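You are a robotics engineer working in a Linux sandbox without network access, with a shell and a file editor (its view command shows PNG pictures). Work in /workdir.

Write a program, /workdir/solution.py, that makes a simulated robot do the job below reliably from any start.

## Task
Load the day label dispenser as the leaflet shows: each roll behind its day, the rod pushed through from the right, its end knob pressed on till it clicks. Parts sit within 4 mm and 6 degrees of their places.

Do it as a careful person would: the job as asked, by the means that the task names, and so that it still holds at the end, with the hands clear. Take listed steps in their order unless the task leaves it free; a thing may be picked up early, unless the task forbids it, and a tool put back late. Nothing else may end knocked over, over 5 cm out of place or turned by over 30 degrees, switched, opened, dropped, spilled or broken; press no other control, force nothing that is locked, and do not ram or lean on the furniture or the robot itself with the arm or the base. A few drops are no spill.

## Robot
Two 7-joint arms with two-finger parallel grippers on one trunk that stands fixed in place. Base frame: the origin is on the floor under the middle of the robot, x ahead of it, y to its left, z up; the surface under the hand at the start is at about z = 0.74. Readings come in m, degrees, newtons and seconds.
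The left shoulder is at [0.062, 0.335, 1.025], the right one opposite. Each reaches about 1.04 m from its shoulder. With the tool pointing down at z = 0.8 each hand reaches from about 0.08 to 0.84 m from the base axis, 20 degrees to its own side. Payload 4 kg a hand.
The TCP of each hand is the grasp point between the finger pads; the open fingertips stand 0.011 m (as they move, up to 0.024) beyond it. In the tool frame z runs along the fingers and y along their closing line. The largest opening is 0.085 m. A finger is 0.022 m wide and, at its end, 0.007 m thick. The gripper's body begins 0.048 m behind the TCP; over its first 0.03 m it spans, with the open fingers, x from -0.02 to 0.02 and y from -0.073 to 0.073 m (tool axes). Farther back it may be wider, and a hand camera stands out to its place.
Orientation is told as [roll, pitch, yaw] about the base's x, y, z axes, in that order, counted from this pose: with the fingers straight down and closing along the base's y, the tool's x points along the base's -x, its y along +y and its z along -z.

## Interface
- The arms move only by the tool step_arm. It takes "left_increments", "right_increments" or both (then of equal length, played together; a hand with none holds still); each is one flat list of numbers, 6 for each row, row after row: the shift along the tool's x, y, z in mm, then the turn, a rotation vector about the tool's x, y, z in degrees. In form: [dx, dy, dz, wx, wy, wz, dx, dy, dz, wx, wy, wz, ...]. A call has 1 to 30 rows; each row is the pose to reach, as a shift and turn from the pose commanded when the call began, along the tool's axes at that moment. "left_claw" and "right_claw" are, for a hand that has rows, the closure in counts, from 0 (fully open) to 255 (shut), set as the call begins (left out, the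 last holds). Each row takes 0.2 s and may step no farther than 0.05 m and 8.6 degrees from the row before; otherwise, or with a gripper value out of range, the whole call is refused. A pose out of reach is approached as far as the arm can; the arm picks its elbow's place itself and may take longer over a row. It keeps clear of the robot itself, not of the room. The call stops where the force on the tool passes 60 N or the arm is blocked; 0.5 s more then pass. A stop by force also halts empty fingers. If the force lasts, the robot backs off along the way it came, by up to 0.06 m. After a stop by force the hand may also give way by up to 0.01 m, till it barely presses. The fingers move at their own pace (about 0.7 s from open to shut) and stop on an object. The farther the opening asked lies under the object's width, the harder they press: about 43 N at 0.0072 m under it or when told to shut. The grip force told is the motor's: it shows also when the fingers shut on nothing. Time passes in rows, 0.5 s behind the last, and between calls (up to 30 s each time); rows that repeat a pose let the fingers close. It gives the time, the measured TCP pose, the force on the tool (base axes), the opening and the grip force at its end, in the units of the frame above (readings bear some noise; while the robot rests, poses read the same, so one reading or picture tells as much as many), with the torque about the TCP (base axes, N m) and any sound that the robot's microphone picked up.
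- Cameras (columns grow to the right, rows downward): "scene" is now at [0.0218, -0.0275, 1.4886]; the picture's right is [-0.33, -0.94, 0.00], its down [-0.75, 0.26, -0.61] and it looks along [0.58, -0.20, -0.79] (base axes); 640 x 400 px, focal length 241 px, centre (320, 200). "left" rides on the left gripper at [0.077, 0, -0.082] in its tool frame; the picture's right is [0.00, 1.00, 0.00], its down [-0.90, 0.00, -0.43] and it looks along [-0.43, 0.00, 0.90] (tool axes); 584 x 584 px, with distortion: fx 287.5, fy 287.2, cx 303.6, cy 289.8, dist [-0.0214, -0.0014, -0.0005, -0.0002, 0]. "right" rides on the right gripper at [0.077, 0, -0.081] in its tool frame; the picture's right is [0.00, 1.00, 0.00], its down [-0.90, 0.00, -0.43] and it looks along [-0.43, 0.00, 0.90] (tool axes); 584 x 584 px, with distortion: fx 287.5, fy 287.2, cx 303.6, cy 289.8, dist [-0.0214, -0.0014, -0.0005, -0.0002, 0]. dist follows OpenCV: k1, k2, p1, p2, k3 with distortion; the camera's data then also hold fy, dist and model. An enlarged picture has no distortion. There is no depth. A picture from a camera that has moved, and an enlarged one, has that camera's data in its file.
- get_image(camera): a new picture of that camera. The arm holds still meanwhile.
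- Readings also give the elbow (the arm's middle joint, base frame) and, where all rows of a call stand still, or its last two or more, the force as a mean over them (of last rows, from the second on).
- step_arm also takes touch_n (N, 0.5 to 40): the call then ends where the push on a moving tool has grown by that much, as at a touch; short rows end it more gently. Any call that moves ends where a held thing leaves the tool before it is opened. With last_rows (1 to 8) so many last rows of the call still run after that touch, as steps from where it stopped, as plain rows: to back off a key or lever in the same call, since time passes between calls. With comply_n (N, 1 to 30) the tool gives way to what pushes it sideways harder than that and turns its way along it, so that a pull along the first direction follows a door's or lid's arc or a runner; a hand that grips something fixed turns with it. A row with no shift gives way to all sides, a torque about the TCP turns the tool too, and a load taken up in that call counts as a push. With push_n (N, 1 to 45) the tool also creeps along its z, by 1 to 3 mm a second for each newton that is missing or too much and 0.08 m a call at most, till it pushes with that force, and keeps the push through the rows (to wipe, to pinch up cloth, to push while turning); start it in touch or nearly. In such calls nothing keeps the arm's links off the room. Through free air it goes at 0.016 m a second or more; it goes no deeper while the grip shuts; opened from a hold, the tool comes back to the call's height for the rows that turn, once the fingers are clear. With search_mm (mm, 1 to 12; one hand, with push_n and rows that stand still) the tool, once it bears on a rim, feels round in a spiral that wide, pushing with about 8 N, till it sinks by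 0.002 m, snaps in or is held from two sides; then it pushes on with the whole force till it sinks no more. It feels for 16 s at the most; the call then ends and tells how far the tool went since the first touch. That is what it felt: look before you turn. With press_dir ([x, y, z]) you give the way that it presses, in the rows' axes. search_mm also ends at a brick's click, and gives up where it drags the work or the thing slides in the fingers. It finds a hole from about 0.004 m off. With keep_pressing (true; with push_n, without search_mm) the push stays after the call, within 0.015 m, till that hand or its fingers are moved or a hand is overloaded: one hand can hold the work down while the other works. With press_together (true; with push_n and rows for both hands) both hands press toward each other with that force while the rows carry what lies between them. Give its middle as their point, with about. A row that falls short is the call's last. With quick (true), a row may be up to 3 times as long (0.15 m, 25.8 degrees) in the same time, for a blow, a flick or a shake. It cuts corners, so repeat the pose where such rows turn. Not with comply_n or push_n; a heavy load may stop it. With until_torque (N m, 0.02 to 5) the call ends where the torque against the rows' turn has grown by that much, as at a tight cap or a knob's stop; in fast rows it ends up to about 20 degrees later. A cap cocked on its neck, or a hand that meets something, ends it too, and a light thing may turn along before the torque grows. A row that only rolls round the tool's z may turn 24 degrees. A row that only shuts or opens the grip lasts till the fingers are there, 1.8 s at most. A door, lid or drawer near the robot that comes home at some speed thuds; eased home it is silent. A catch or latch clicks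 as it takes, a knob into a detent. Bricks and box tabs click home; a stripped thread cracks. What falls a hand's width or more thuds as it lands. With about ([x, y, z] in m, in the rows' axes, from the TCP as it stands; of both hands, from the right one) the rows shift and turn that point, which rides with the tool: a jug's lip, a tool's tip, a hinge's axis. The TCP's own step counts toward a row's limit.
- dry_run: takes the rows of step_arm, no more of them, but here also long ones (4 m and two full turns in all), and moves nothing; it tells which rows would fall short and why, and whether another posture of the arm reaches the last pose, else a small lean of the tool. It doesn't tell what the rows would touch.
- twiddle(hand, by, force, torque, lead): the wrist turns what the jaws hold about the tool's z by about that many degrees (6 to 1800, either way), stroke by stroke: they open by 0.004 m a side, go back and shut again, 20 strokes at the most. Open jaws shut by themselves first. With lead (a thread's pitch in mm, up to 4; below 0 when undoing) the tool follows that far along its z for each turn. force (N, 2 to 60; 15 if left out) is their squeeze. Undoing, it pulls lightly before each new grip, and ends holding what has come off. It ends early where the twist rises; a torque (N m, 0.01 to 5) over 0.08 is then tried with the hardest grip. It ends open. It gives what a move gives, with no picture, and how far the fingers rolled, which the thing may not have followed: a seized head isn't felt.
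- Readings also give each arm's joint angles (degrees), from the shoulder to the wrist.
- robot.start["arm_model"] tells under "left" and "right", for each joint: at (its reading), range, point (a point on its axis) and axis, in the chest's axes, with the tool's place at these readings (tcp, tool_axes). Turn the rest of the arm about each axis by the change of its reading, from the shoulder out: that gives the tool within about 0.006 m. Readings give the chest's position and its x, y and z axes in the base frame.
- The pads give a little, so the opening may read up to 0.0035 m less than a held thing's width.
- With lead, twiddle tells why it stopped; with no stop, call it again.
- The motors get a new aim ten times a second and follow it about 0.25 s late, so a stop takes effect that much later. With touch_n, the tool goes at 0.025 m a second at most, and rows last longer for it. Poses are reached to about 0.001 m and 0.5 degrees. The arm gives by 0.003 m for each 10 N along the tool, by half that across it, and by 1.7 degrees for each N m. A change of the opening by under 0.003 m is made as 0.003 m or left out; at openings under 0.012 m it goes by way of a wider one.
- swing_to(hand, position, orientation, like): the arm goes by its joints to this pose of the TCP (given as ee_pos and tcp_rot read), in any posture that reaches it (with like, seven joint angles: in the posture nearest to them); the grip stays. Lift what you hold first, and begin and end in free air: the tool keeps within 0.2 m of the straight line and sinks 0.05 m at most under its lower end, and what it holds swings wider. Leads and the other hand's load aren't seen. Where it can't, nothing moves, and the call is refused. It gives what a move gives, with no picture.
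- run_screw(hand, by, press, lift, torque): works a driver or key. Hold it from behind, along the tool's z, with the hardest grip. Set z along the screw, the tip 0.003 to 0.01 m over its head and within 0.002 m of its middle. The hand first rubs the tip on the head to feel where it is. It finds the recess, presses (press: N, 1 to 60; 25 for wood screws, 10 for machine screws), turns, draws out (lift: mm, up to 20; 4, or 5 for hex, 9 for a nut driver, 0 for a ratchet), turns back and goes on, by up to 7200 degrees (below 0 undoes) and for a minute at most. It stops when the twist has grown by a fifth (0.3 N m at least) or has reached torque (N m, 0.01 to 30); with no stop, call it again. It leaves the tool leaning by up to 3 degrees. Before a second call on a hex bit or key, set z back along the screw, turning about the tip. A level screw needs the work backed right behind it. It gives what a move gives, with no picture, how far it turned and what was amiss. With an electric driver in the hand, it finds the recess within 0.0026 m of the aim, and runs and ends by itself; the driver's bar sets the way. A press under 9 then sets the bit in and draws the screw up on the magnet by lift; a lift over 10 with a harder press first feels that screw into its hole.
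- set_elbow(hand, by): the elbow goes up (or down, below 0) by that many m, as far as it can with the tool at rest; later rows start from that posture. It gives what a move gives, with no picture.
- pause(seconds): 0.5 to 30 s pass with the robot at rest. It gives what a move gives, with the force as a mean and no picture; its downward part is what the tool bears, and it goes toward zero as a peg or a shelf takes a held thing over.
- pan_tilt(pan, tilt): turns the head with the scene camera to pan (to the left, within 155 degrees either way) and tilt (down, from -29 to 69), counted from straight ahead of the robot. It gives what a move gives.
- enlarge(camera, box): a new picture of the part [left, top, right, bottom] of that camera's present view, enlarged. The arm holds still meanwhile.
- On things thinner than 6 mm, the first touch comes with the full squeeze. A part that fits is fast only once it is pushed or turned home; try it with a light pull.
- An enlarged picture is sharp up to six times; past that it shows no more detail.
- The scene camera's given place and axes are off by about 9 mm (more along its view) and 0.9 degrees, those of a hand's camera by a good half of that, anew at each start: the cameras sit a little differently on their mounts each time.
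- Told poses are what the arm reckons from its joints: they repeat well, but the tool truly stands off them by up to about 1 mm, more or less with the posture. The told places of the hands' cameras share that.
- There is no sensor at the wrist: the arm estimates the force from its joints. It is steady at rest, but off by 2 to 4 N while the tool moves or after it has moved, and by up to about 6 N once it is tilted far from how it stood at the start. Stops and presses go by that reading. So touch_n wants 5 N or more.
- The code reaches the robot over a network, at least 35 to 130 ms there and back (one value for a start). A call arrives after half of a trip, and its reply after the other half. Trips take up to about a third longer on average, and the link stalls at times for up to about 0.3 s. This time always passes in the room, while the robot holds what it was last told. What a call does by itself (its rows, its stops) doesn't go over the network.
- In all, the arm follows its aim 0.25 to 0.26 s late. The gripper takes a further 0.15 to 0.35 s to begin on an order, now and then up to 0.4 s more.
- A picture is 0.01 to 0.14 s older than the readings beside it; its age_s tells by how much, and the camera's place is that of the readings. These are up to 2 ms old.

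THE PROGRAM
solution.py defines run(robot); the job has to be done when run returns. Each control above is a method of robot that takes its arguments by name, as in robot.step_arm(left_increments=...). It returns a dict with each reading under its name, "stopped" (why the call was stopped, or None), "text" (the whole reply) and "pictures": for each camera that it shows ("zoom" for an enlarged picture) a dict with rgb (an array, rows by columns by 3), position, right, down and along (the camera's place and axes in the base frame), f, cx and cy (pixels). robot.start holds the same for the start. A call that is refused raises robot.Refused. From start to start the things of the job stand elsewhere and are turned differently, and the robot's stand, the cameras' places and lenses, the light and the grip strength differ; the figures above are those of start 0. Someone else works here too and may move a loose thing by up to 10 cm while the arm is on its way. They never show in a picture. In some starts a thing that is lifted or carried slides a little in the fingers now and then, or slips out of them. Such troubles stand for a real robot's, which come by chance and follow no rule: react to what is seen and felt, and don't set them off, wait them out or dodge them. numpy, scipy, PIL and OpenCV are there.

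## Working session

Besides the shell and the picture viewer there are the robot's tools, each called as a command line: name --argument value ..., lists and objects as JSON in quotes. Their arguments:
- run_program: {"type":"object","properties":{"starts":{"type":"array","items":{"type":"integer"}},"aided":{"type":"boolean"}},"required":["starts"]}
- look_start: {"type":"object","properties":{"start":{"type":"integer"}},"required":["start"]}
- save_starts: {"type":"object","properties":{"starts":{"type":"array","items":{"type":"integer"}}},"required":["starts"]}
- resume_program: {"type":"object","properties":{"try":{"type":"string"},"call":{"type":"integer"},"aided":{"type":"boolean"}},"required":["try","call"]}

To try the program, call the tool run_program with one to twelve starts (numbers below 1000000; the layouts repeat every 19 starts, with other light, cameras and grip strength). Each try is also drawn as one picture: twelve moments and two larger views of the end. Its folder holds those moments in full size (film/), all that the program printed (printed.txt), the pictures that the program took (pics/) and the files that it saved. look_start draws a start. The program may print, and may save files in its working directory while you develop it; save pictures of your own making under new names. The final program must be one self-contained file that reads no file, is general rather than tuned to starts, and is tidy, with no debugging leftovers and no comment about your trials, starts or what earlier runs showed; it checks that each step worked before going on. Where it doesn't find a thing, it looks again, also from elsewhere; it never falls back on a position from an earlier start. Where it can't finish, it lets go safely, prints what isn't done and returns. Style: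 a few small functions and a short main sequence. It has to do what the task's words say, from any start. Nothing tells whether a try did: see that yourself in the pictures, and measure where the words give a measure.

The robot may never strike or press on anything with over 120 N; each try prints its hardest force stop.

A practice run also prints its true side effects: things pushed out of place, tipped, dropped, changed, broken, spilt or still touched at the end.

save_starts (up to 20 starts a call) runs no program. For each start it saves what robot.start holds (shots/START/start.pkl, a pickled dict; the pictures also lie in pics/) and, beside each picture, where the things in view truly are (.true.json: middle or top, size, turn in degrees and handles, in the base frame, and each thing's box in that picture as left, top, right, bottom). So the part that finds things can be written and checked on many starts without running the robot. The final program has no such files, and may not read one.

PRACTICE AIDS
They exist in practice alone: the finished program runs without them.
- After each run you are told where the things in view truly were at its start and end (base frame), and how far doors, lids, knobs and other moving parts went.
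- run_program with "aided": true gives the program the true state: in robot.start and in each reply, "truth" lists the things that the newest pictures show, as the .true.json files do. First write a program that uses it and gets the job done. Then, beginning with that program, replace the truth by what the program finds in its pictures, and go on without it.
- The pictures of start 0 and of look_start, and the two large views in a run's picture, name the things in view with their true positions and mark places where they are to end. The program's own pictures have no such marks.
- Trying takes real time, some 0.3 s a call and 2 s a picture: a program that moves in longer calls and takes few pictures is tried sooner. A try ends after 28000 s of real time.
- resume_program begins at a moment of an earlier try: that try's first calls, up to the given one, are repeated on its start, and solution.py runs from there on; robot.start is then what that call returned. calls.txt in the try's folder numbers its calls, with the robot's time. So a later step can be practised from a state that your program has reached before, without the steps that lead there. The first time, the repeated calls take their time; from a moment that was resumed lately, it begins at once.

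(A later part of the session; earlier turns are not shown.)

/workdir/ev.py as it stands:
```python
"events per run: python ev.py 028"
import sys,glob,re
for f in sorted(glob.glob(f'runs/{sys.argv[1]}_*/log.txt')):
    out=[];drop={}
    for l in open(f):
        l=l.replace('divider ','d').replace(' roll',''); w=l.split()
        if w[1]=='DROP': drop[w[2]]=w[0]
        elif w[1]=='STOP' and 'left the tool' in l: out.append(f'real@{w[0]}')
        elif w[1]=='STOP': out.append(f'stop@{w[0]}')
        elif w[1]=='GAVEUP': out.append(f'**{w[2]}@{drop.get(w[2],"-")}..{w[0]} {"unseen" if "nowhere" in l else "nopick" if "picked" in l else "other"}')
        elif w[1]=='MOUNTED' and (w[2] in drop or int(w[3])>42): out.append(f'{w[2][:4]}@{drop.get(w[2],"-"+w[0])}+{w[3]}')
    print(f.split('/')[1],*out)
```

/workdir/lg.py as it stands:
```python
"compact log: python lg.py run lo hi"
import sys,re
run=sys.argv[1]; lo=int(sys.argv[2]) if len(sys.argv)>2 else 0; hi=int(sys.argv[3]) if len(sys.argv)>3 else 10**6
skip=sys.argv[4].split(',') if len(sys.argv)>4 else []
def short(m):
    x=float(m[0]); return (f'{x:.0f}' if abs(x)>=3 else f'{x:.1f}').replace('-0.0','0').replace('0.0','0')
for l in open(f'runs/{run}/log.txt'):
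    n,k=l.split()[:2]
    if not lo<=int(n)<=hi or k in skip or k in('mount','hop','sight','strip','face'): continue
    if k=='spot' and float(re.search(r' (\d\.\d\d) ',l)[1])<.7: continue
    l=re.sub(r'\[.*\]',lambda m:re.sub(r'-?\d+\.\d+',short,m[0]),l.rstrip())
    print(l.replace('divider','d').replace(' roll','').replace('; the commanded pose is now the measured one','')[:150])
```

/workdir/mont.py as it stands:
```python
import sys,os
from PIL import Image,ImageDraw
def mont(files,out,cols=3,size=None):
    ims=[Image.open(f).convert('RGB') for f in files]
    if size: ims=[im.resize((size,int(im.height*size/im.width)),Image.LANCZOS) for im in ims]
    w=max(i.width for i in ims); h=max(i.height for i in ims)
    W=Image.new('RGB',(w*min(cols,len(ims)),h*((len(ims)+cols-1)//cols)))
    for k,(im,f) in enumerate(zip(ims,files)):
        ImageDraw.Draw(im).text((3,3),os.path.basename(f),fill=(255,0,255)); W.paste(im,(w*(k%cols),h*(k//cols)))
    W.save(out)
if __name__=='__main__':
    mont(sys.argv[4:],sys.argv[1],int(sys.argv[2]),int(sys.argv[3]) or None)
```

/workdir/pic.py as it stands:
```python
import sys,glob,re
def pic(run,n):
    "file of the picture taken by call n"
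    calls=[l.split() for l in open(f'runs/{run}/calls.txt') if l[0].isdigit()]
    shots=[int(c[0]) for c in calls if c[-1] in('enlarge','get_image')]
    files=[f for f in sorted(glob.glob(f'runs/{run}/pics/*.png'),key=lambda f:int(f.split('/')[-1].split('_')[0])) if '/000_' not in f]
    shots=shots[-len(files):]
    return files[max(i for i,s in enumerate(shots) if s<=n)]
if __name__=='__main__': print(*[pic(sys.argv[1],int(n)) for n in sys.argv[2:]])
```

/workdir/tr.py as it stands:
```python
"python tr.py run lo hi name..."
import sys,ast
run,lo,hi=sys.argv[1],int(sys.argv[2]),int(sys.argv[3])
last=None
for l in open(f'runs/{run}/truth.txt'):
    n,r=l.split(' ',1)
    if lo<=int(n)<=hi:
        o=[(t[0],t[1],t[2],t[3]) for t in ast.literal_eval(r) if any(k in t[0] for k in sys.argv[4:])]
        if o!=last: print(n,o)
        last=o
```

run_program --starts '[200,201,202,203,204,205,206,207,208,209]' --aided true

```text
start 200: the program ran to its end; ended at 990 s after 597 calls; force stops 0; side effects: none; picture: runs/037_start200/film.png
truly, at the start (base frame, m): label dispenser middle [0.605, 0.03, 0.768], turned -88.0 degrees; roll divider middle [0.603, -0.193, 0.786], turned -94.0 degrees; roll divider middle [0.6, -0.235, 0.786], turned -94.0 degrees; roll divider middle [0.597, -0.277, 0.786], turned -94.0 degrees; roll divider middle [0.595, -0.319, 0.786], turned -94.0 degrees; roll divider middle [0.592, -0.361, 0.786], turned -94.0 degrees; roll divider middle [0.589, -0.403, 0.786], turned -94.0 degrees; monday label roll middle [0.452, 0.141, 0.773], turned -86.0 degrees; tuesday label roll middle [0.479, -0.024, 0.773], turned -86.0 degrees; wednesday label roll middle [0.426, 0.307, 0.773], turned -86.0 degrees; thursday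 label roll middle [0.47, 0.031, 0.773], turned -86.0 degrees; friday label roll middle [0.434, 0.252, 0.773], turned -86.0 degrees; saturday label roll middle [0.461, 0.086, 0.773], turned -86.0 degrees; sunday label roll middle [0.443, 0.197, 0.773], turned -86.0 degrees; dispenser rod middle [0.69, -0.316, 0.767], turned 180.0 degrees; end knob middle [0.571, 0.254, 0.76], turned -26.0 degrees
truly, at the end (base frame, m): label dispenser middle [0.605, 0.03, 0.768], turned -88.0 degrees; roll divider middle [0.612, 0.108, 0.788], turned -88.0 degrees; roll divider middle [0.613, 0.077, 0.788], turned -88.0 degrees; roll divider middle [0.614, 0.046, 0.788], turned -88.0 degrees; roll divider middle [0.615, 0.015, 0.788], turned -88.0 degrees; roll divider middle [0.616, -0.016, 0.788], turned -89.0 degrees; roll divider middle [0.617, -0.047, 0.788], turned -89.0 degrees; monday label roll middle [0.612, 0.123, 0.775], turned -178.0 degrees; tuesday label roll middle [0.61, 0.091, 0.776], turned 1.0 degrees; wednesday label roll middle [0.616, 0.063, 0.776], turned 2.0 degrees; thursday label roll middle [0.613, 0.03, 0.775], turned -178.0 degrees; friday label roll middle [0.616, 0.0, 0.776], turned -178.0 degrees; saturday label roll middle [0.618, -0.031, 0.775], turned -179.0 degrees; sunday label roll middle [0.616, -0.062, 0.776], turned 1.0 degrees; dispenser rod middle [0.657, -0.245, 0.749], turned 2.0 degrees; end knob middle [0.571, 0.254, 0.76], turned -26.0 degrees
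Stopped: the rod can't be picked up. Not in place: rod, knob.

start 201: the program ran to its end; ended at 900 s after 526 calls; force stops 0; side effects: none; picture: runs/037_start201/film.png
truly, at the start (base frame, m): label dispenser middle [0.592, 0.182, 0.768], turned -100.0 degrees; roll divider middle [0.561, -0.079, 0.786], turned -116.0 degrees; roll divider middle [0.542, -0.117, 0.786], turned -116.0 degrees; roll divider middle [0.524, -0.154, 0.786], turned -116.0 degrees; roll divider middle [0.505, -0.192, 0.786], turned -116.0 degrees; roll divider middle [0.487, -0.23, 0.786], turned -116.0 degrees; roll divider middle [0.468, -0.268, 0.786], turned -116.0 degrees; monday label roll middle [0.428, 0.215, 0.773], turned 0.0 degrees; tuesday label roll middle [0.425, 0.047, 0.773], turned 0.0 degrees; wednesday label roll middle [0.431, 0.382, 0.773], turned 0.0 degrees; thursday label roll middle [0.426, 0.103, 0.773], turned 0.0 degrees; friday label roll middle [0.43, 0.326, 0.773], turned 0.0 degrees; saturday label roll middle [0.427, 0.159, 0.773], turned 0.0 degrees; sunday label roll middle [0.429, 0.271, 0.773], turned 0.0 degrees; dispenser rod middle [0.694, -0.127, 0.767], turned -170.0 degrees; end knob middle [0.685, 0.414, 0.76], turned 3.0 degrees
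truly, at the end (base frame, m): label dispenser middle [0.593, 0.187, 0.768], turned -100.0 degrees; roll divider middle [0.614, 0.262, 0.788], turned -100.0 degrees; roll divider middle [0.609, 0.231, 0.788], turned -100.0 degrees; roll divider middle [0.604, 0.2, 0.788], turned -100.0 degrees; roll divider middle [0.6, 0.17, 0.788], turned -100.0 degrees; roll divider middle [0.594, 0.139, 0.788], turned -100.0 degrees; roll divider middle [0.588, 0.109, 0.788], turned -100.0 degrees; monday label roll middle [0.616, 0.276, 0.776], turned -10.0 degrees; tuesday label roll middle [0.612, 0.246, 0.776], turned -10.0 degrees; wednesday label roll middle [0.608, 0.215, 0.776], turned 170.0 degrees; thursday label roll middle [0.602, 0.185, 0.776], turned 171.0 degrees; friday label roll middle [0.598, 0.154, 0.776], turned 170.0 degrees; saturday label roll middle [0.593, 0.123, 0.776], turned 170.0 degrees; sunday label roll middle [0.588, 0.093, 0.776], turned -10.0 degrees; dispenser rod middle [0.601, 0.179, 0.777], turned 170.0 degrees; end knob middle [0.623, 0.311, 0.777], turned -10.0 degrees

start 202: the program ran to its end; ended at 1172 s after 724 calls; force stops 0; side effects: none; picture: runs/037_start202/film.png
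truly, at the start (base frame, m): label dispenser middle [0.73, 0.102, 0.768], turned -85.0 degrees; roll divider middle [0.629, -0.068, 0.786], turned -76.0 degrees; roll divider middle [0.639, -0.109, 0.786], turned -76.0 degrees; roll divider middle [0.649, -0.15, 0.786], turned -76.0 degrees; roll divider middle [0.659, -0.19, 0.786], turned -76.0 degrees; roll divider middle [0.669, -0.231, 0.786], turned -76.0 degrees; roll divider middle [0.679, -0.272, 0.786], turned -76.0 degrees; monday label roll middle [0.558, 0.227, 0.773], turned -88.0 degrees; tuesday label roll middle [0.562, 0.059, 0.773], turned -88.0 degrees; wednesday label roll middle [0.554, 0.395, 0.773], turned -89.0 degrees; thursday label roll middle [0.561, 0.115, 0.773], turned -89.0 degrees; friday label roll middle [0.556, 0.339, 0.773], turned -88.0 degrees; saturday label roll middle [0.559, 0.171, 0.773], turned -88.0 degrees; sunday label roll middle [0.557, 0.283, 0.773], turned -89.0 degrees; dispenser rod middle [0.856, -0.035, 0.767], turned -170.0 degrees; end knob middle [0.851, 0.27, 0.76], turned -26.0 degrees
truly, at the end (base frame, m): label dispenser middle [0.73, 0.102, 0.768], turned -85.0 degrees; roll divider middle [0.63, -0.064, 0.786], turned -76.0 degrees; roll divider middle [0.734, 0.18, 0.788], turned -85.0 degrees; roll divider middle [0.736, 0.15, 0.788], turned -85.0 degrees; roll divider middle [0.739, 0.119, 0.788], turned -85.0 degrees; monday label roll middle [0.558, 0.227, 0.773], turned -88.0 degrees; tuesday label roll middle [0.562, 0.059, 0.773], turned -88.0 degrees; wednesday label roll middle [0.554, 0.395, 0.773], turned -89.0 degrees; thursday label roll middle [0.561, 0.115, 0.773], turned -89.0 degrees; friday label roll middle [0.556,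 0.339, 0.773], turned -88.0 degrees; saturday label roll middle [0.559, 0.171, 0.773], turned -88.0 degrees; sunday label roll middle [0.557, 0.283, 0.773], turned -89.0 degrees; dispenser rod middle [0.856, -0.035, 0.767], turned -171.0 degrees; end knob middle [0.851, 0.27, 0.76], turned -26.0 degrees; roll rest middle [0.558, 0.227, 0.746], turned -89.0 degrees; divider stand middle [0.654, -0.17, 0.751], turned -76.0 degrees
Stopped: the divider 6 is nowhere to be seen. Not in place: divider 6, Monday roll, Tuesday roll, Wednesday roll, Thursday roll, Friday roll, Saturday roll, Sunday roll, rod, knob.

start 203: the program ran to its end; ended at 906 s after 615 calls; force stops 0; side effects: none; picture: runs/037_start203/film.png
truly, at the start (base frame, m): label dispenser middle [0.57, 0.064, 0.768], turned -84.0 degrees; roll divider middle [0.507, -0.105, 0.786], turned -92.0 degrees; roll divider middle [0.505, -0.147, 0.786], turned -92.0 degrees; roll divider middle [0.503, -0.189, 0.786], turned -92.0 degrees; roll divider middle [0.502, -0.231, 0.786], turned -92.0 degrees; roll divider middle [0.5, -0.273, 0.786], turned -92.0 degrees; roll divider middle [0.498, -0.315, 0.786], turned -92.0 degrees; monday label roll middle [0.4, 0.205, 0.773], turned -86.0 degrees; tuesday label roll middle [0.417, 0.038, 0.773], turned -86.0 degrees; wednesday label roll middle [0.382, 0.372, 0.773], turned -86.0 degrees; thursday label roll middle [0.411, 0.094, 0.773], turned -86.0 degrees; friday label roll middle [0.388, 0.317, 0.773], turned -86.0 degrees; saturday label roll middle [0.406, 0.15, 0.773], turned -86.0 degrees; sunday label roll middle [0.394, 0.261, 0.773], turned -86.0 degrees; dispenser rod middle [0.614, -0.224, 0.767], turned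 -167.0 degrees; end knob middle [0.509, 0.321, 0.76], turned 12.0 degrees
truly, at the end (base frame, m): label dispenser middle [0.571, 0.066, 0.768], turned -97.0 degrees; roll divider middle [0.589, 0.142, 0.788], turned -97.0 degrees; roll divider middle [0.572, -0.011, 0.788], turned -97.0 degrees; roll divider middle [0.585, 0.112, 0.788], turned -96.0 degrees; roll divider middle [0.582, 0.081, 0.788], turned -97.0 degrees; roll divider middle [0.579, 0.05, 0.788], turned -97.0 degrees; roll divider middle [0.575, 0.019, 0.788], turned -96.0 degrees; monday label roll middle [0.591, 0.158, 0.776], turned 173.0 degrees; tuesday label roll middle [0.588, 0.127, 0.775], turned 174.0 degrees; wednesday label roll middle [0.582, 0.097, 0.776], turned 173.0 degrees; thursday label roll middle [0.58, 0.066, 0.775], turned 174.0 degrees; friday label roll middle [0.577, 0.034, 0.775], turned 174.0 degrees; saturday label roll middle [0.574, 0.003, 0.776], turned 173.0 degrees; sunday label roll middle [0.57, -0.027, 0.776], turned 174.0 degrees; dispenser rod middle [0.556, -0.209, 0.749], turned 178.0 degrees; end knob middle [0.509, 0.321, 0.76], turned 12.0 degrees
Stopped: the rod is nowhere to be seen. Not in place: rod, knob.

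start 204: the program ran to its end; ended at 847 s after 473 calls; force stops 0; side effects: day tue on the floor; picture: runs/037_start204/film.png
truly, at the start (base frame, m): label dispenser middle [0.683, 0.002, 0.768], turned -93.0 degrees; roll divider middle [0.503, -0.114, 0.786], turned -93.0 degrees; roll divider middle [0.501, -0.156, 0.786], turned -93.0 degrees; roll divider middle [0.499, -0.198, 0.786], turned -93.0 degrees; roll divider middle [0.497, -0.24, 0.786], turned -93.0 degrees; roll divider middle [0.495, -0.282, 0.786], turned -93.0 degrees; roll divider middle [0.493, -0.324, 0.786], turned -93.0 degrees; monday label roll middle [0.504, 0.217, 0.773], turned -89.0 degrees; tuesday label roll middle [0.515, 0.049, 0.773], turned -89.0 degrees; wednesday label roll middle [0.492, 0.384, 0.773], turned -90.0 degrees; thursday label roll middle [0.511, 0.105, 0.773], turned -90.0 degrees; friday label roll middle [0.496, 0.329, 0.773], turned -89.0 degrees; saturday label roll middle [0.508, 0.161, 0.773], turned -89.0 degrees; sunday label roll middle [0.5, 0.273, 0.773], turned -90.0 degrees; dispenser rod middle [0.723, -0.268, 0.767], turned 176.0 degrees; end knob middle [0.767, 0.171, 0.76], turned 19.0 degrees
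truly, at the end (base frame, m): label dispenser middle [0.683, 0.002, 0.768], turned -93.0 degrees; roll divider middle [0.696, 0.079, 0.788], turned -93.0 degrees; roll divider middle [0.695, 0.048, 0.788], turned -93.0 degrees; roll divider middle [0.693, 0.017, 0.788], turned -93.0 degrees; roll divider middle [0.69, -0.045, 0.788], turned -93.0 degrees; roll divider middle [0.688, -0.076, 0.788], turned 87.0 degrees; monday label roll middle [0.697, 0.094, 0.775], turned 174.0 degrees; tuesday label roll middle [0.256, -0.153, 0.012], turned -69.0 degrees; wednesday label roll middle [0.693, 0.031, 0.776], turned -3.0 degrees; thursday label roll middle [0.693, 0.001, 0.775], turned 174.0 degrees; friday label roll middle [0.692, -0.03, 0.775], turned 177.0 degrees; saturday label roll middle [0.689, -0.06, 0.776], turned -3.0 degrees; sunday label roll middle [0.69, -0.093, 0.776], turned -3.0 degrees; dispenser rod middle [0.723, -0.268, 0.767], turned 176.0 degrees; end knob middle [0.767, 0.171, 0.76], turned 19.0 degrees; divider stand middle [0.498, -0.219, 0.751], turned -93.0 degrees
Stopped: the Tuesday roll is nowhere to be seen. Not in place: Tuesday roll, rod, knob.

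start 205: the program ran to its end; ended at 1266 s after 744 calls; force stops 0; side effects: day rod rest tipped; picture: runs/037_start205/film.png
truly, at the start (base frame, m): label dispenser middle [0.63, 0.131, 0.768], turned -97.0 degrees; roll divider middle [0.537, -0.113, 0.786], turned -60.0 degrees; roll divider middle [0.558, -0.15, 0.786], turned -60.0 degrees; roll divider middle [0.578, -0.186, 0.786], turned -60.0 degrees; roll divider middle [0.599, -0.222, 0.786], turned -60.0 degrees; roll divider middle [0.62, -0.259, 0.786], turned -60.0 degrees; roll divider middle [0.641, -0.295, 0.786], turned -60.0 degrees; monday label roll middle [0.497, 0.216, 0.773], turned 0.0 degrees; tuesday label roll middle [0.49, 0.048, 0.773], turned 0.0 degrees; wednesday label roll middle [0.504, 0.384, 0.773], turned 0.0 degrees; thursday label roll middle [0.492, 0.104, 0.773], turned 0.0 degrees; friday label roll middle [0.502, 0.328, 0.773], turned 0.0 degrees; saturday label roll middle [0.495, 0.16, 0.773], turned 0.0 degrees; sunday label roll middle [0.5, 0.272, 0.773], turned 0.0 degrees; dispenser rod middle [0.733, -0.162, 0.767], turned -174.0 degrees; end knob middle [0.653, 0.303, 0.76], turned -20.0 degrees
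truly, at the end (base frame, m): label dispenser middle [0.625, 0.144, 0.768], turned -95.0 degrees; roll divider middle [0.641, 0.221, 0.788], turned -95.0 degrees; roll divider middle [0.638, 0.19, 0.788], turned 85.0 degrees; roll divider middle [0.636, 0.159, 0.788], turned -95.0 degrees; roll divider middle [0.633, 0.128, 0.788], turned -94.0 degrees; roll divider middle [0.631, 0.097, 0.788], turned -95.0 degrees; roll divider middle [0.629, 0.066, 0.788], turned -95.0 degrees; monday label roll middle [0.642, 0.237, 0.776], turned -5.0 degrees; tuesday label roll middle [0.638, 0.206, 0.776], turned -4.0 degrees; wednesday label roll middle [0.637, 0.174, 0.776], turned -5.0 degrees; thursday label roll middle [0.636, 0.143, 0.776], turned 175.0 degrees; friday label roll middle [0.634, 0.112, 0.776], turned 176.0 degrees; saturday label roll middle [0.632, 0.081, 0.776], turned 175.0 degrees; sunday label roll middle [0.629, 0.05, 0.776], turned 176.0 degrees; dispenser rod middle [0.634, 0.137, 0.777], turned -5.0 degrees; end knob middle [0.645, 0.271, 0.777], turned -5.0 degrees

start 206: the program ran to its end; ended at 1048 s after 597 calls; force stops 0; side effects: none; picture: runs/037_start206/film.png
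truly, at the start (base frame, m): label dispenser middle [0.668, 0.119, 0.768], turned -65.0 degrees; roll divider middle [0.426, -0.046, 0.786], turned -87.0 degrees; roll divider middle [0.428, -0.088, 0.786], turned -87.0 degrees; roll divider middle [0.43, -0.13, 0.786], turned -87.0 degrees; roll divider middle [0.432, -0.172, 0.786], turned -87.0 degrees; roll divider middle [0.434, -0.214, 0.786], turned -87.0 degrees; roll divider middle [0.435, -0.256, 0.786], turned -87.0 degrees; monday label roll middle [0.5, 0.22, 0.773], turned -88.0 degrees; tuesday label roll middle [0.515, 0.053, 0.773], turned -88.0 degrees; wednesday label roll middle [0.485, 0.387, 0.773], turned -88.0 degrees; thursday label roll middle [0.51, 0.108, 0.773], turned -88.0 degrees; friday label roll middle [0.49, 0.332, 0.773], turned -88.0 degrees; saturday label roll middle [0.505, 0.164, 0.773], turned -88.0 degrees; sunday label roll middle [0.495, 0.276, 0.773], turned -88.0 degrees; dispenser rod middle [0.693, -0.201, 0.767], turned 165.0 degrees; end knob middle [0.698, 0.348, 0.76], turned -32.0 degrees
truly, at the end (base frame, m): label dispenser middle [0.668, 0.119, 0.768], turned -65.0 degrees; roll divider middle [0.71, 0.054, 0.788], turned -65.0 degrees; roll divider middle [0.644, 0.193, 0.788], turned -65.0 degrees; roll divider middle [0.658, 0.165, 0.788], turned 115.0 degrees; roll divider middle [0.671, 0.137, 0.788], turned -65.0 degrees; roll divider middle [0.683, 0.109, 0.788], turned -65.0 degrees; roll divider middle [0.697, 0.082, 0.788], turned -65.0 degrees; monday label roll middle [0.638, 0.208, 0.775], turned -155.0 degrees; tuesday label roll middle [0.65, 0.18, 0.775], turned -155.0 degrees; wednesday label roll middle [0.664, 0.151, 0.776],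 turned -155.0 degrees; thursday label roll middle [0.677, 0.122, 0.775], turned -155.0 degrees; friday label roll middle [0.69, 0.095, 0.775], turned -155.0 degrees; saturday label roll middle [0.704, 0.069, 0.776], turned -155.0 degrees; sunday label roll middle [0.718, 0.039, 0.776], turned -155.0 degrees; dispenser rod middle [0.818, -0.117, 0.749], turned 26.0 degrees; end knob middle [0.698, 0.348, 0.76], turned -32.0 degrees
Stopped: the rod can't be picked up. Not in place: rod, knob.

start 207: the program ran to its end; ended at 790 s after 470 calls; force stops 0; side effects: none; picture: runs/037_start207/film.png
truly, at the start (base frame, m): label dispenser middle [0.5, 0.069, 0.768], turned -90.0 degrees; roll divider middle [0.4, -0.195, 0.786], turned -88.0 degrees; roll divider middle [0.401, -0.237, 0.786], turned -88.0 degrees; roll divider middle [0.403, -0.279, 0.786], turned -88.0 degrees; roll divider middle [0.404, -0.321, 0.786], turned -88.0 degrees; roll divider middle [0.405, -0.363, 0.786], turned -88.0 degrees; roll divider middle [0.407, -0.405, 0.786], turned -88.0 degrees; monday label roll middle [0.349, 0.198, 0.773], turned -88.0 degrees; tuesday label roll middle [0.358, 0.031, 0.773], turned -88.0 degrees; wednesday label roll middle [0.34, 0.366, 0.773], turned -89.0 degrees; thursday label roll middle [0.355, 0.087, 0.773], turned -89.0 degrees; friday label roll middle [0.343, 0.31, 0.773], turned -88.0 degrees; saturday label roll middle [0.352, 0.143, 0.773], turned -88.0 degrees; sunday label roll middle [0.346, 0.254, 0.773], turned -90.0 degrees; dispenser rod middle [0.516, -0.272, 0.767], turned -164.0 degrees; end knob middle [0.667, 0.21, 0.76], turned -34.0 degrees
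truly, at the end (base frame, m): label dispenser middle [0.501, 0.069, 0.768], turned -103.0 degrees; roll divider middle [0.528, 0.142, 0.788], turned -103.0 degrees; roll divider middle [0.521, 0.112, 0.788], turned -102.0 degrees; roll divider middle [0.514, 0.082, 0.788], turned -102.0 degrees; roll divider middle [0.507, 0.051, 0.788], turned -102.0 degrees; roll divider middle [0.5, 0.021, 0.788], turned -103.0 degrees; roll divider middle [0.494, -0.009, 0.788], turned -103.0 degrees; monday label roll middle [0.533, 0.158, 0.775], turned 165.0 degrees; tuesday label roll middle [0.524, 0.127, 0.776], turned -12.0 degrees; wednesday label roll middle [0.517, 0.096, 0.776], turned -12.0 degrees; thursday label roll middle [0.51, 0.066, 0.776], turned -12.0 degrees; friday label roll middle [0.503, 0.035, 0.776], turned 167.0 degrees; saturday label roll middle [0.496, 0.005, 0.776], turned -11.0 degrees; sunday label roll middle [0.49, -0.025, 0.776], turned 168.0 degrees; dispenser rod middle [0.509, 0.061, 0.777], turned 167.0 degrees; end knob middle [0.538, 0.192, 0.777], turned 166.0 degrees

start 208: the program ran to its end; ended at 747 s after 430 calls; force stops 0; side effects: none; picture: runs/037_start208/film.png
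truly, at the start (base frame, m): label dispenser middle [0.615, -0.024, 0.768], turned 96.0 degrees; roll divider middle [0.537, -0.199, 0.786], turned -92.0 degrees; roll divider middle [0.535, -0.241, 0.786], turned -92.0 degrees; roll divider middle [0.534, -0.283, 0.786], turned -92.0 degrees; roll divider middle [0.532, -0.325, 0.786], turned -92.0 degrees; roll divider middle [0.531, -0.367, 0.786], turned -92.0 degrees; roll divider middle [0.529, -0.409, 0.786], turned -92.0 degrees; monday label roll middle [0.446, 0.147, 0.773], turned -86.0 degrees; tuesday label roll middle [0.461, -0.02, 0.773], turned -86.0 degrees; wednesday label roll middle [0.431, 0.315, 0.773], turned -86.0 degrees; thursday label roll middle [0.456, 0.036, 0.773], turned -86.0 degrees; friday label roll middle [0.436, 0.259, 0.773], turned -86.0 degrees; saturday label roll middle [0.451, 0.092, 0.773], turned -86.0 degrees; sunday label roll middle [0.441, 0.203, 0.773], turned -86.0 degrees; dispenser rod middle [0.757, -0.285, 0.767], turned 170.0 degrees; end knob middle [0.747, 0.258, 0.76], turned -30.0 degrees
truly, at the end (base frame, m): label dispenser middle [0.682, -0.067, 0.768], turned -84.0 degrees; roll divider middle [0.683, 0.011, 0.788], turned -84.0 degrees; roll divider middle [0.687, -0.02, 0.788], turned -83.0 degrees; roll divider middle [0.69, -0.05, 0.788], turned -84.0 degrees; roll divider middle [0.692, -0.082, 0.788], turned -84.0 degrees; roll divider middle [0.697, -0.112, 0.788], turned -84.0 degrees; roll divider middle [0.7, -0.143, 0.788], turned -83.0 degrees; monday label roll middle [0.682, 0.026, 0.776], turned -174.0 degrees; tuesday label roll middle [0.686, -0.005, 0.776], turned -174.0 degrees; wednesday label roll middle [0.69, -0.035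, 0.776], turned 6.0 degrees; thursday label roll middle [0.692, -0.066, 0.775], turned -176.0 degrees; friday label roll middle [0.696, -0.097, 0.776], turned -174.0 degrees; saturday label roll middle [0.7, -0.128, 0.776], turned -174.0 degrees; sunday label roll middle [0.703, -0.159, 0.776], turned -173.0 degrees; dispenser rod middle [0.692, -0.072, 0.777], turned -174.0 degrees; end knob middle [0.677, 0.061, 0.777], turned 7.0 degrees

start 209: the program ran to its end; ended at 923 s after 523 calls; force stops 0; side effects: none; picture: runs/037_start209/film.png
truly, at the start (base frame, m): label dispenser middle [0.562, -0.042, 0.768], turned -94.0 degrees; roll divider middle [0.457, -0.3, 0.786], turned -86.0 degrees; roll divider middle [0.46, -0.342, 0.786], turned -86.0 degrees; roll divider middle [0.463, -0.384, 0.786], turned -86.0 degrees; roll divider middle [0.466, -0.426, 0.786], turned -86.0 degrees; roll divider middle [0.469, -0.468, 0.786], turned -86.0 degrees; roll divider middle [0.472, -0.51, 0.786], turned -86.0 degrees; monday label roll middle [0.412, 0.025, 0.773], turned -88.0 degrees; tuesday label roll middle [0.393, -0.142, 0.773], turned -88.0 degrees; wednesday label roll middle [0.432, 0.192, 0.773], turned -88.0 degrees; thursday label roll middle [0.399, -0.086, 0.773], turned -88.0 degrees; friday label roll middle [0.425, 0.136, 0.773], turned -88.0 degrees; saturday label roll middle [0.406, -0.031, 0.773], turned -88.0 degrees; sunday label roll middle [0.419, 0.081, 0.773], turned -88.0 degrees; dispenser rod middle [0.719, -0.186, 0.767], turned -172.0 degrees; end knob middle [0.676, 0.178, 0.76], turned -26.0 degrees
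truly, at the end (base frame, m): label dispenser middle [0.562, -0.034, 0.768], turned -94.0 degrees; roll divider middle [0.577, 0.042, 0.788], turned -94.0 degrees; roll divider middle [0.575, 0.011, 0.788], turned -94.0 degrees; roll divider middle [0.573, -0.019, 0.788], turned -94.0 degrees; roll divider middle [0.57, -0.05, 0.788], turned -94.0 degrees; roll divider middle [0.569, -0.081, 0.788], turned -94.0 degrees; roll divider middle [0.565, -0.112, 0.788], turned -94.0 degrees; monday label roll middle [0.578, 0.058, 0.776], turned -4.0 degrees; tuesday label roll middle [0.575, 0.028, 0.776], turned -3.0 degrees; wednesday label roll middle [0.573, -0.003, 0.776], turned -3.0 degrees; thursday label roll middle [0.571, -0.035, 0.776], turned -4.0 degrees; friday label roll middle [0.572, -0.066, 0.776], turned 175.0 degrees; saturday label roll middle [0.566, -0.096, 0.776], turned -3.0 degrees; sunday label roll middle [0.564, -0.128, 0.776], turned -3.0 degrees; dispenser rod middle [0.572, -0.041, 0.777], turned 176.0 degrees; end knob middle [0.582, 0.093, 0.777], turned 176.0 degrees
```

```bash
cd /workdir; python ev.py 037; grep -h " print " runs/037_*/log.txt | awk '{print $3}' | sort -n | tr '\n' ' '
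```

```text
037_start200 d2@97+13 Tues@212+14 Wedn@226+14 Thur@239+47 Satu@306+50 **rod@378..483 nopick **rod@378..596 nopick
037_start201 d1@78+13 Thur@254+50 real@413 Sund@345+128
037_start202 d1@77+87 **d6@-..554 unseen **d6@-..723 unseen
037_start203 Mond@214+40 Wedn@273+50 Satu@364+39 Sund@403+13 **rod@417..510 unseen **rod@417..614 unseen
037_start204 d1@73+13 d3@112+13 real@184 real@200 d6@166+96 **Tuesday@283..321 unseen Frid@373+40 Sund@434+14 **Tuesday@283..472 unseen
037_start205 d1@76+13 d2@89+60 d3@149+121 d5@291+126 Tues@459+57 Satu@576+13 rod@-702+104
037_start206 d2@106+65 d6@240+13 Satu@353+96 **rod@470..533 nopick **rod@470..596 nopick
037_start207 d5@178+54 Mond@254+14 Satu@347+50
037_start208 knob@-429+48
037_start209 real@419 knob@376+158
0.07 0.07 0.08 0.09 0.09 0.11 0.12 0.13 0.13 0.14 0.14 0.15 0.15 0.99 1.00 1.00 1.02 1.03 1.06 1.06 1.06 1.08 1.08 1.08 1.12 1.13 1.14 1.14 1.15 1.16 1.19 1.25 1.27 1.28 1.33 1.33 1.34 1.35 1.39 1.39 1.39 1.41 1.45 1.45 1.46 1.47 1.49 1.49 1.49 1.5 1.5 1.5 1.5 1.5 1.5 1.5 1.5 1.5 1.5 1.6 1.6 1.6 1.6 1.6 1.6 1.7 2.1 2.2 2.2 2.3 2.3 2.3 2.3 2.4 2.6 
```

```bash
cd /workdir && python lg.py 037_start205 585 710 print | head -60; echo; sed -n 14,30p runs/037_start208/log.txt | cut -c1-150;  python tr.py 037_start208 0 430 "label dispenser" | head -20
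```

```text
585 grip 50.8
589 held Sunday 0.99 50.8 [-0.3 0.4 1.1 0.5 0 0.1]
594 lower Sunday 0.03 [0.4 0.4 12 0 0.1 0.5]
598 check Sunday 0.99 [1.7 -1.1 0 -2.5 0 -0.4]
598 MOUNTED Sunday 20
598 choose rod False [right 23 32] [745 -282 767 0 0 6]
603 hover rod right 23 32.3 0.13 [741 -283 769 0 0 0.9] [-4 -0.1 2.0 0 0 -5]
606 spot rod 0.95 [811 -241 767 0 0 10]
610 study rod 0.88 [814 -240 752 7 -66 7]
610 choose rod True [right 23 68] [814 -240 752 7 -66 7]
613 reach rod [-0.1 -0.1 -1.3 -0.1 0.1 -0.1]
614 grip 22.7
615 TRUE rod off [0.1 1.4 -7] at [795 -121 768] 55.0 92 22.7
619 reach dispenser [0.4 0.4 0.7 0 -0.1 0.1]
620 grip 73.8
622 held rod 0.60 22.7 [-0.3 5 -3 2.0 0 1.2]
623 bush 1.00 [-0.6 0 0.2 0 0 0]
624 TRUE rod off [1.5 -5 -9] at [607 -127 769] 11.0 96 22.7
627 rod [0 0] 233.8
630 rod [0 -1.3] 232.2
633 rod [0 1.3] 232.3
636 rod [-1.3 0] 231.1
639 rod [1.3 0] 229.7
642 rod [-1.3 -1.3] 228.3
645 rod [-1.3 1.3] 228.4
648 rod [1.3 -1.3] 227.1
651 rod [1.3 1.3] 227.5
654 rod [0 -2.6] 224.9
657 rod [2.6 0] 225.4
660 rod [0 2.6] 226.5
663 rod [-2.6 0] 224.9
667 TRUE rod off [4 -4 -13] at [796 -121 783] 114.0 94 22.7
668 TRUE rod off [3 -4 -8] at [795 -122 749] 143.0 92 22.7
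674 spot rod 0.98 [810 -241 767 0 0 9]
678 study rod 0.88 [812 -240 753 3 -53 8]
678 choose rod True [right 23 51] [812 -240 753 3 -53 8]
683 reach rod [-0.3 -0.3 -0.4 0 0.2 0]
684 grip 22.7
685 TRUE rod off [1.9 -0.2 -13] at [796 -122 759] 151.0 96 22.7
686 TRUE rod off [-0.2 -2.1 -22] at [635 -141 767] 52.0 100 22.7
689 reach dispenser [0.1 0 0.4 0.1 0 -0.3]
690 grip 73.8
692 held rod 0.77 22.7 [-0.4 5 -4 -10 0 0.1]
693 bush 1.00 [-0.4 0 0.3 0 0 0]
694 TRUE rod off [0.6 -5 1.6] at [613 -120 779] -3.0 90 22.7
697 rod [0 0] -0.80
698 home [0.1 10 -1.2 0 0 0]
702 MOUNTED rod 104
702 choose knob False [left 24 14] [653 302 760 0 0 -20]
707 hover knob left 24 14.4 0.94 [653 303 761 0 0 -20] [-0.2 0.7 0.8 0 0 0.2]
709 reach knob [-0.6 -0.1 0.8 0.2 -0.3 0.2]
710 grip 23.4

60 spot Sunday roll 0.99 [440.8 203.1 772.6 0.00 0.00 5.3]
63 spot knob 0.84 [747.3 258.5 759.8 0.00 0.00 -29.7]
63 align [605.2 -24.1 738.6 -0.00 -0.00 -174.5] [605.2 -24.1 738.6 0.00 0.00 5.5]
66 sight right 1.00 [605.2 -24.6 738.7 -0.00 -0.00 -174.5]
69 reach dispenser [-0.22 -0.02 0.28 0.10 0.10 0.02]
70 grip 73.9
78 sight right 1.00 [605.1 -24.1 738.7 0.00 0.00 5.4]
78 choose divider 1 False [right 3 5.4] [536.6 -199.1 814.0 0.00 0.00 -2.1]
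80 sight right 1.00 [605.2 -24.2 738.8 0.00 0.00 5.4]
82 hover divider 1 right 3 5.4 1.00 [536.4 -198.4 812.9 0.00 0.00 -2.3] [-0.23 0.64 -1.12 0.00 0.00 -0.13]
84 reach divider 1 [-0.64 -0.51 0.46 0.20 -0.00 -0.06]
85 grip 2.9
88 strip 0.02 [-2.1 3.8 -0.11 0.00 0.00 -3.0]
90 sight right 0.04 [600.2 -25.7 739.0 0.00 0.00 5.4]
92 seek D 1.00 [691.7 -66.3 738.2 -0.35 -0.13 6.2]
94 sight right 1.00 [691.3 -66.3 738.8 0.00 0.00 6.3]
96 held divider 1 0.84 2.9 [-0.30 0.27 -0.00 0.08 0.00 -0.00]
2 [('label dispenser', [0.615, -0.024, 0.768], 96.0, 0)]
78 [('label dispenser', [0.596, -0.025, 0.768], -85.0, 0)]
82 [('label dispenser', [0.666, -0.06, 0.768], -85.0, 0)]
88 [('label dispenser', [0.682, -0.068, 0.768], -84.0, 0)]
384 [('label dispenser', [0.682, -0.067, 0.768], -83.0, 0)]
427 [('label dispenser', [0.682, -0.067, 0.768], -84.0, 0)]
```

```bash
cd /workdir && python tr.py 037_start205 0 744 rod | cut -c1-220 | head -30; python mont.py /tmp/a.png 3 420 $(python pic.py 037_start205 46 605 608 610 622 673)
```

```text
2 [('dispenser rod', [0.733, -0.162, 0.767], -174.0, 90)]
293 [('dispenser rod', [0.734, -0.162, 0.767], -175.0, 90)]
333 [('dispenser rod', [0.709, -0.157, 0.769], -158.0, 89)]
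356 [('dispenser rod', [0.714, -0.139, 0.769], -167.0, 89)]
372 [('dispenser rod', [0.757, -0.126, 0.751], 2.0, 92)]
391 [('dispenser rod', [0.795, -0.122, 0.749], 146.0, 92)]
621 [('dispenser rod', [0.627, -0.146, 0.78], 5.0, 94)]
673 [('dispenser rod', [0.794, -0.122, 0.749], 179.0, 92)]
691 [('dispenser rod', [0.635, -0.141, 0.767], 51.0, 100)]
705 [('dispenser rod', [0.634, 0.137, 0.777], -5.0, 90)]
```

View /tmp/a.png

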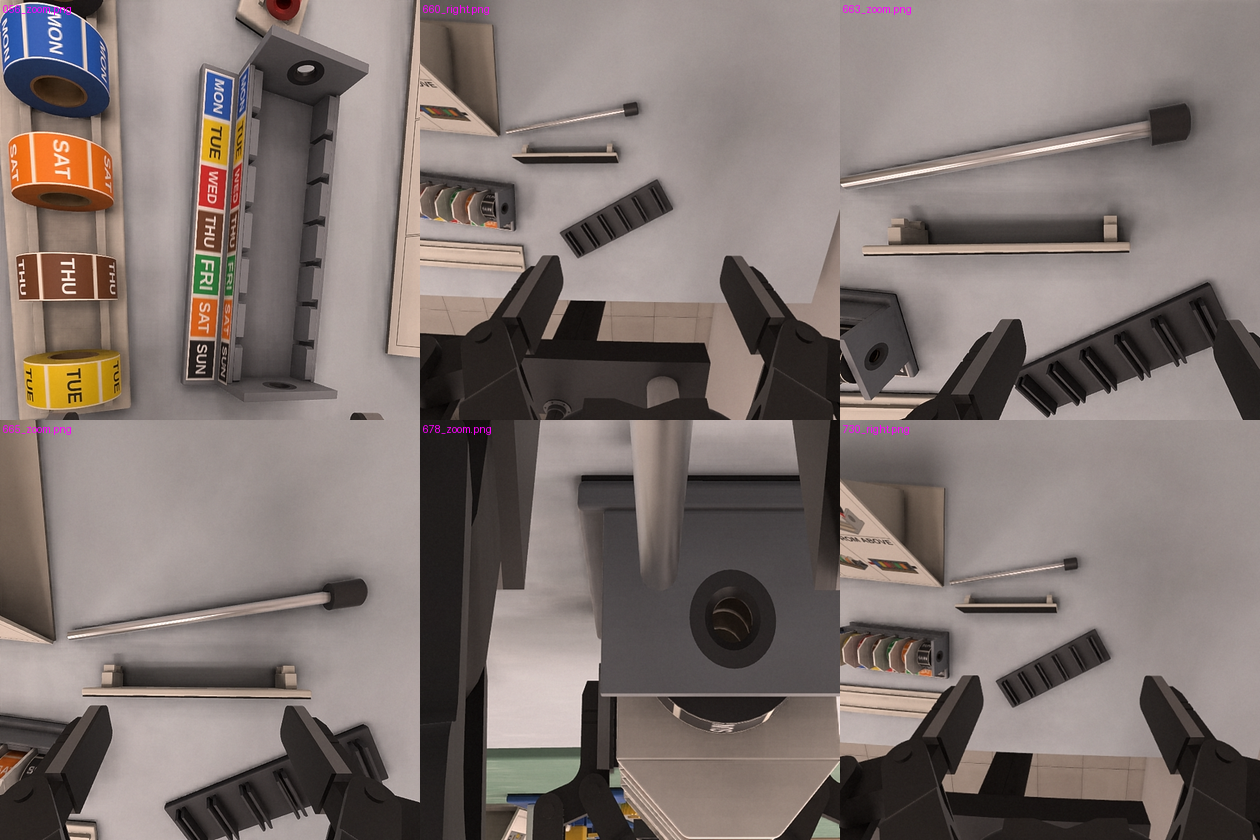

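```bash
cd /workdir && python lg.py 037_start205 285 420 print,dividers | head -70; python mont.py /tmp/a.png 3 420 $(python pic.py 037_start205 312 316 336 358 376 394)
```

```text
286 reach d 5 [0.4 0.1 -0.1 0 -0.2 0]
287 grip 2.8
291 DROP d 5 3 13 [620 -221 908 0.2 -0.4 25]
293 check d 5 0.00 [-5 2.2 10 0.2 0 0.1]
297 spot d 5 0.89 [653 -82 740 50 -106 -100]
301 study d 5 0.85 [653 -83 744 51 -104 -101]
301 choose d 5 True [right 65 159] [653 -83 744 51 -104 -101]
304 reach d 5 [0.3 -0.1 0.1 0.2 0 0.2]
305 grip 55.3
309 drag [0.3 -0.6 -2.4 0 0.1 -0.3] [-0.9 0.3 0]
310 dragged [-43 -13 4 0 0.6 -0.2]
317 spot d 5 0.91 [657 -79 745 -83 -30 38]
321 study d 5 0.88 [656 -79 744 -86 -41 29]
321 choose d 5 True [right 65 232] [656 -79 744 -86 -41 29]
324 reach d 5 [0.6 0.4 -0.3 -0.1 0.2 -0.1]
325 grip 57.0
329 drag [-0.1 -0.2 0.3 0 -0.1 0.2] [-0.9 0.3 0]
330 dragged [-44 -13 0.7 0 0.5 -0.1]
338 spot d 5 0.85 [621 -69 741 37 -106 -108]
346 study d 5 0.81 [621 -69 742 36 -107 -106]
346 choose d 5 True [right 65 114] [621 -69 742 36 -107 -106]
349 reach d 5 [-0.8 3 -29 -1.6 -0.1 -0.1]
352 drag [0.1 -0.8 -1.9 -0.3 -0.4 0] [0.3 0.9 0]
353 dragged [17 -48 -2.0 -0.1 -0.1 0.1]
361 spot d 5 0.87 [637 -36 741 -85 -26 20]
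365 study d 5 0.83 [638 -36 742 -88 -24 22]
365 choose d 5 True [right 76 140] [638 -36 742 -88 -24 22]
368 reach d 5 [0.2 0 0.2 0.1 0.1 0.1]
369 grip 76.3
372 held d 5 0.80 76.3 [1.3 0.6 0.9 -0.6 0.5 0.1]
374 pass 190.9 3 False
376 reach d 5 [-0.3 0.2 -0.3 -0.3 -0.1 0]
377 grip 3.2
383 pass 107.4 3 True
385 reach d 5 [0.6 0.1 0.8 -0.1 0 0]
386 grip 3.2
394 doubt 0.91 [-0.6 -0.4 0 -0.1 0 0]
396 held d 5 0.88 2.8 [-1.0 -0.1 -0.2 -0.3 -0.4 -0.1]
397 held d 5 0.98 2.8 [-0.1 -0.3 0 0.2 0 0]
402 lower d 5 0.48 [0.2 0.3 0.5 -0.2 0.2 -0.1]
406 check d 5 0.97 [-0.1 -0.3 -0.3 -0.1 0 0.1]
406 MOUNTED d 5 126
406 choose d 6 False [right 3 6] [641 -296 814 0 0 30]
410 hover d 6 right 3 6.2 0.88 [640 -295 814 0 0 29] [0.1 1.4 -0.2 0 0 -0.5]
412 reach d 6 [-0.5 -0.2 1.2 0.1 0 0.2]
413 grip 2.8
417 held d 6 0.98 2.8 [0.1 -0.2 0 0 0 0]
```

View /tmp/a.png

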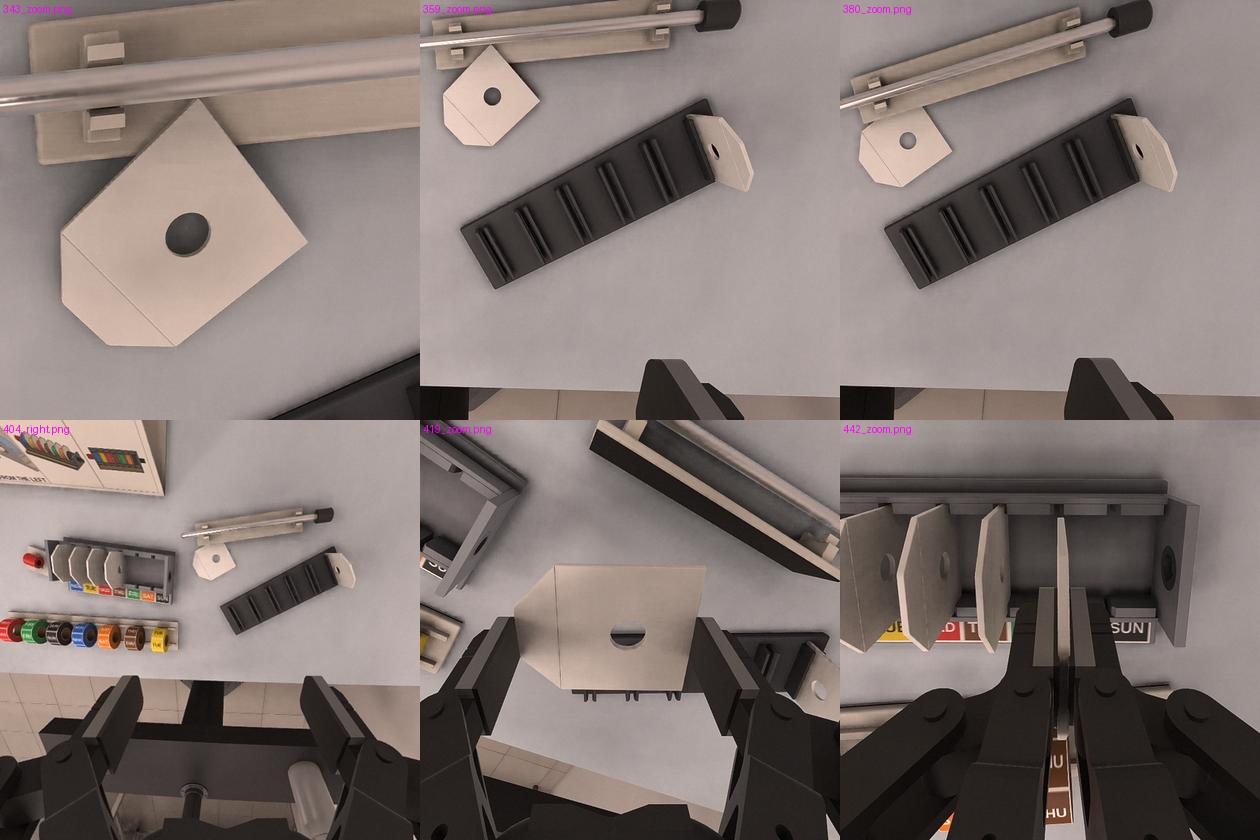

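```bash
cd /workdir && python lg.py 037_start200 370 440 print,dividers | head -24; python lg.py 037_start206 465 500 print,dividers | head -12;  grep "spot rod\|DROP rod\|study" runs/037_start203/log.txt | sed -n '1,40p' | cut -c1-90 | tail -26; python mont.py /tmp/a.png 3 420 $(python pic.py 037_start200 383 388) $(python pic.py 037_start206 475 480) $(python pic.py 037_start203 421 422)
```

```text
371 hover rod right 23 31.8 0.99 [690 -437 766 0 0 -0.1] [1.1 -0.2 -0.3 0 0 0.1]
373 reach rod [0 0 0.5 0 -0.2 0.3]
374 grip 22.7
378 DROP rod 7 7 [649 -365 787 -0.2 -0.4 1.7]
388 study rod 0.73 [659 -365 753 -0.8 -42 1.6]
388 choose rod True None [659 -365 753 -0.8 -42 1.6]
400 study rod 0.83 [659 -365 753 4 -36 -1.4]
400 choose rod True None [659 -365 753 4 -36 -1.4]
413 study rod 0.70 [659 -365 752 -1.3 -21 1.5]
413 choose rod True None [659 -365 752 -1.3 -21 1.5]
423 study rod 0.75 [659 -365 753 -1.5 4 1.2]
423 choose rod True None [659 -365 753 -1.5 4 1.2]
426 spot rod 0.73 [660 -365 767 0 0 1.1]
435 study rod 0.76 [659 -365 753 -2.1 4 1.2]
435 choose rod True None [659 -365 753 -2.1 4 1.2]
438 spot rod 0.71 [660 -365 768 0 0 1.2]
465 reach rod [-0.6 0.5 0.5 -0.1 -0.1 -0.2]
466 grip 22.9
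470 DROP rod 8 11 [840 -240 856 7 -32 19]
473 spot rod 0.95 [864 -230 767 0 0 24]
477 study rod 0.87 [868 -229 752 -7 27 23]
477 choose rod True None [868 -229 752 -7 27 23]
480 spot rod 1.00 [865 -229 768 0 0 24]
484 study rod 0.90 [868 -228 753 -7 24 23]
484 choose rod True None [868 -228 753 -7 24 23]
487 spot rod 0.98 [865 -230 767 0 0 24]
491 study rod 0.91 [868 -229 752 0.9 6 25]
491 choose rod True None [868 -229 752 0.9 6 25]
434 spot rod 0.21 [797.4 -4.5 751.5 -0.00 -0.00 -156.1]
435 spot rod 0.49 [791.0 114.8 751.6 0.00 0.00 -19.6]
436 spot rod 0.30 [785.7 328.8 751.6 0.00 0.00 -13.1]
437 spot rod 0.19 [763.2 295.4 751.6 0.00 0.00 -17.0]
440 spot rod 0.39 [484.6 -87.5 766.8 -0.00 -0.00 -112.0]
441 spot rod 0.24 [323.4 211.6 767.2 -0.00 -0.00 -179.9]
442 spot rod 0.47 [490.5 -110.2 751.6 -0.00 -0.00 -95.6]
443 spot rod 0.07 [317.9 6.5 752.2 0.00 0.00 0.01]
447 spot rod 0.15 [835.8 52.4 767.0 0.00 0.00 -1.36]
448 spot rod 0.16 [768.7 0.16 766.9 0.00 0.00 -9.0]
449 spot rod 0.44 [781.0 51.8 767.2 0.00 0.00 -3.8]
450 spot rod 0.07 [842.9 65.3 751.4 0.00 0.00 -41.6]
451 spot rod 0.14 [770.3 9.2 751.4 0.00 0.00 -9.5]
452 spot rod 0.40 [787.6 64.3 751.5 0.00 0.00 -0.81]
453 spot rod 0.12 [509.0 282.0 751.5 0.00 0.00 37.7]
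457 spot rod 0.28 [837.6 293.6 767.1 -0.00 -0.00 -96.4]
458 spot rod 0.26 [839.2 411.8 767.0 0.00 0.00 -72.1]
459 spot rod 0.24 [782.4 111.6 767.0 -0.00 -0.00 -179.5]
460 spot rod 0.24 [841.0 290.4 751.4 0.00 0.00 -86.3]
461 spot rod 0.30 [843.5 415.1 751.5 0.00 0.00 -72.5]
462 spot rod 0.14 [783.6 104.7 751.6 -0.00 -0.00 -179.5]
463 spot rod 0.49 [782.9 -12.2 751.8 0.00 0.00 -1.6]
467 spot rod 0.13 [512.5 -197.0 767.6 0.00 0.00 -20.9]
468 spot rod 0.18 [513.8 -121.6 768.5 0.00 0.00 -6.6]
469 spot rod 0.15 [512.6 -154.6 766.0 0.00 0.00 -24.3]
470 spot rod 0.16 [513.9 -198.2 750.1 0.00 0.00 -20.0]
```

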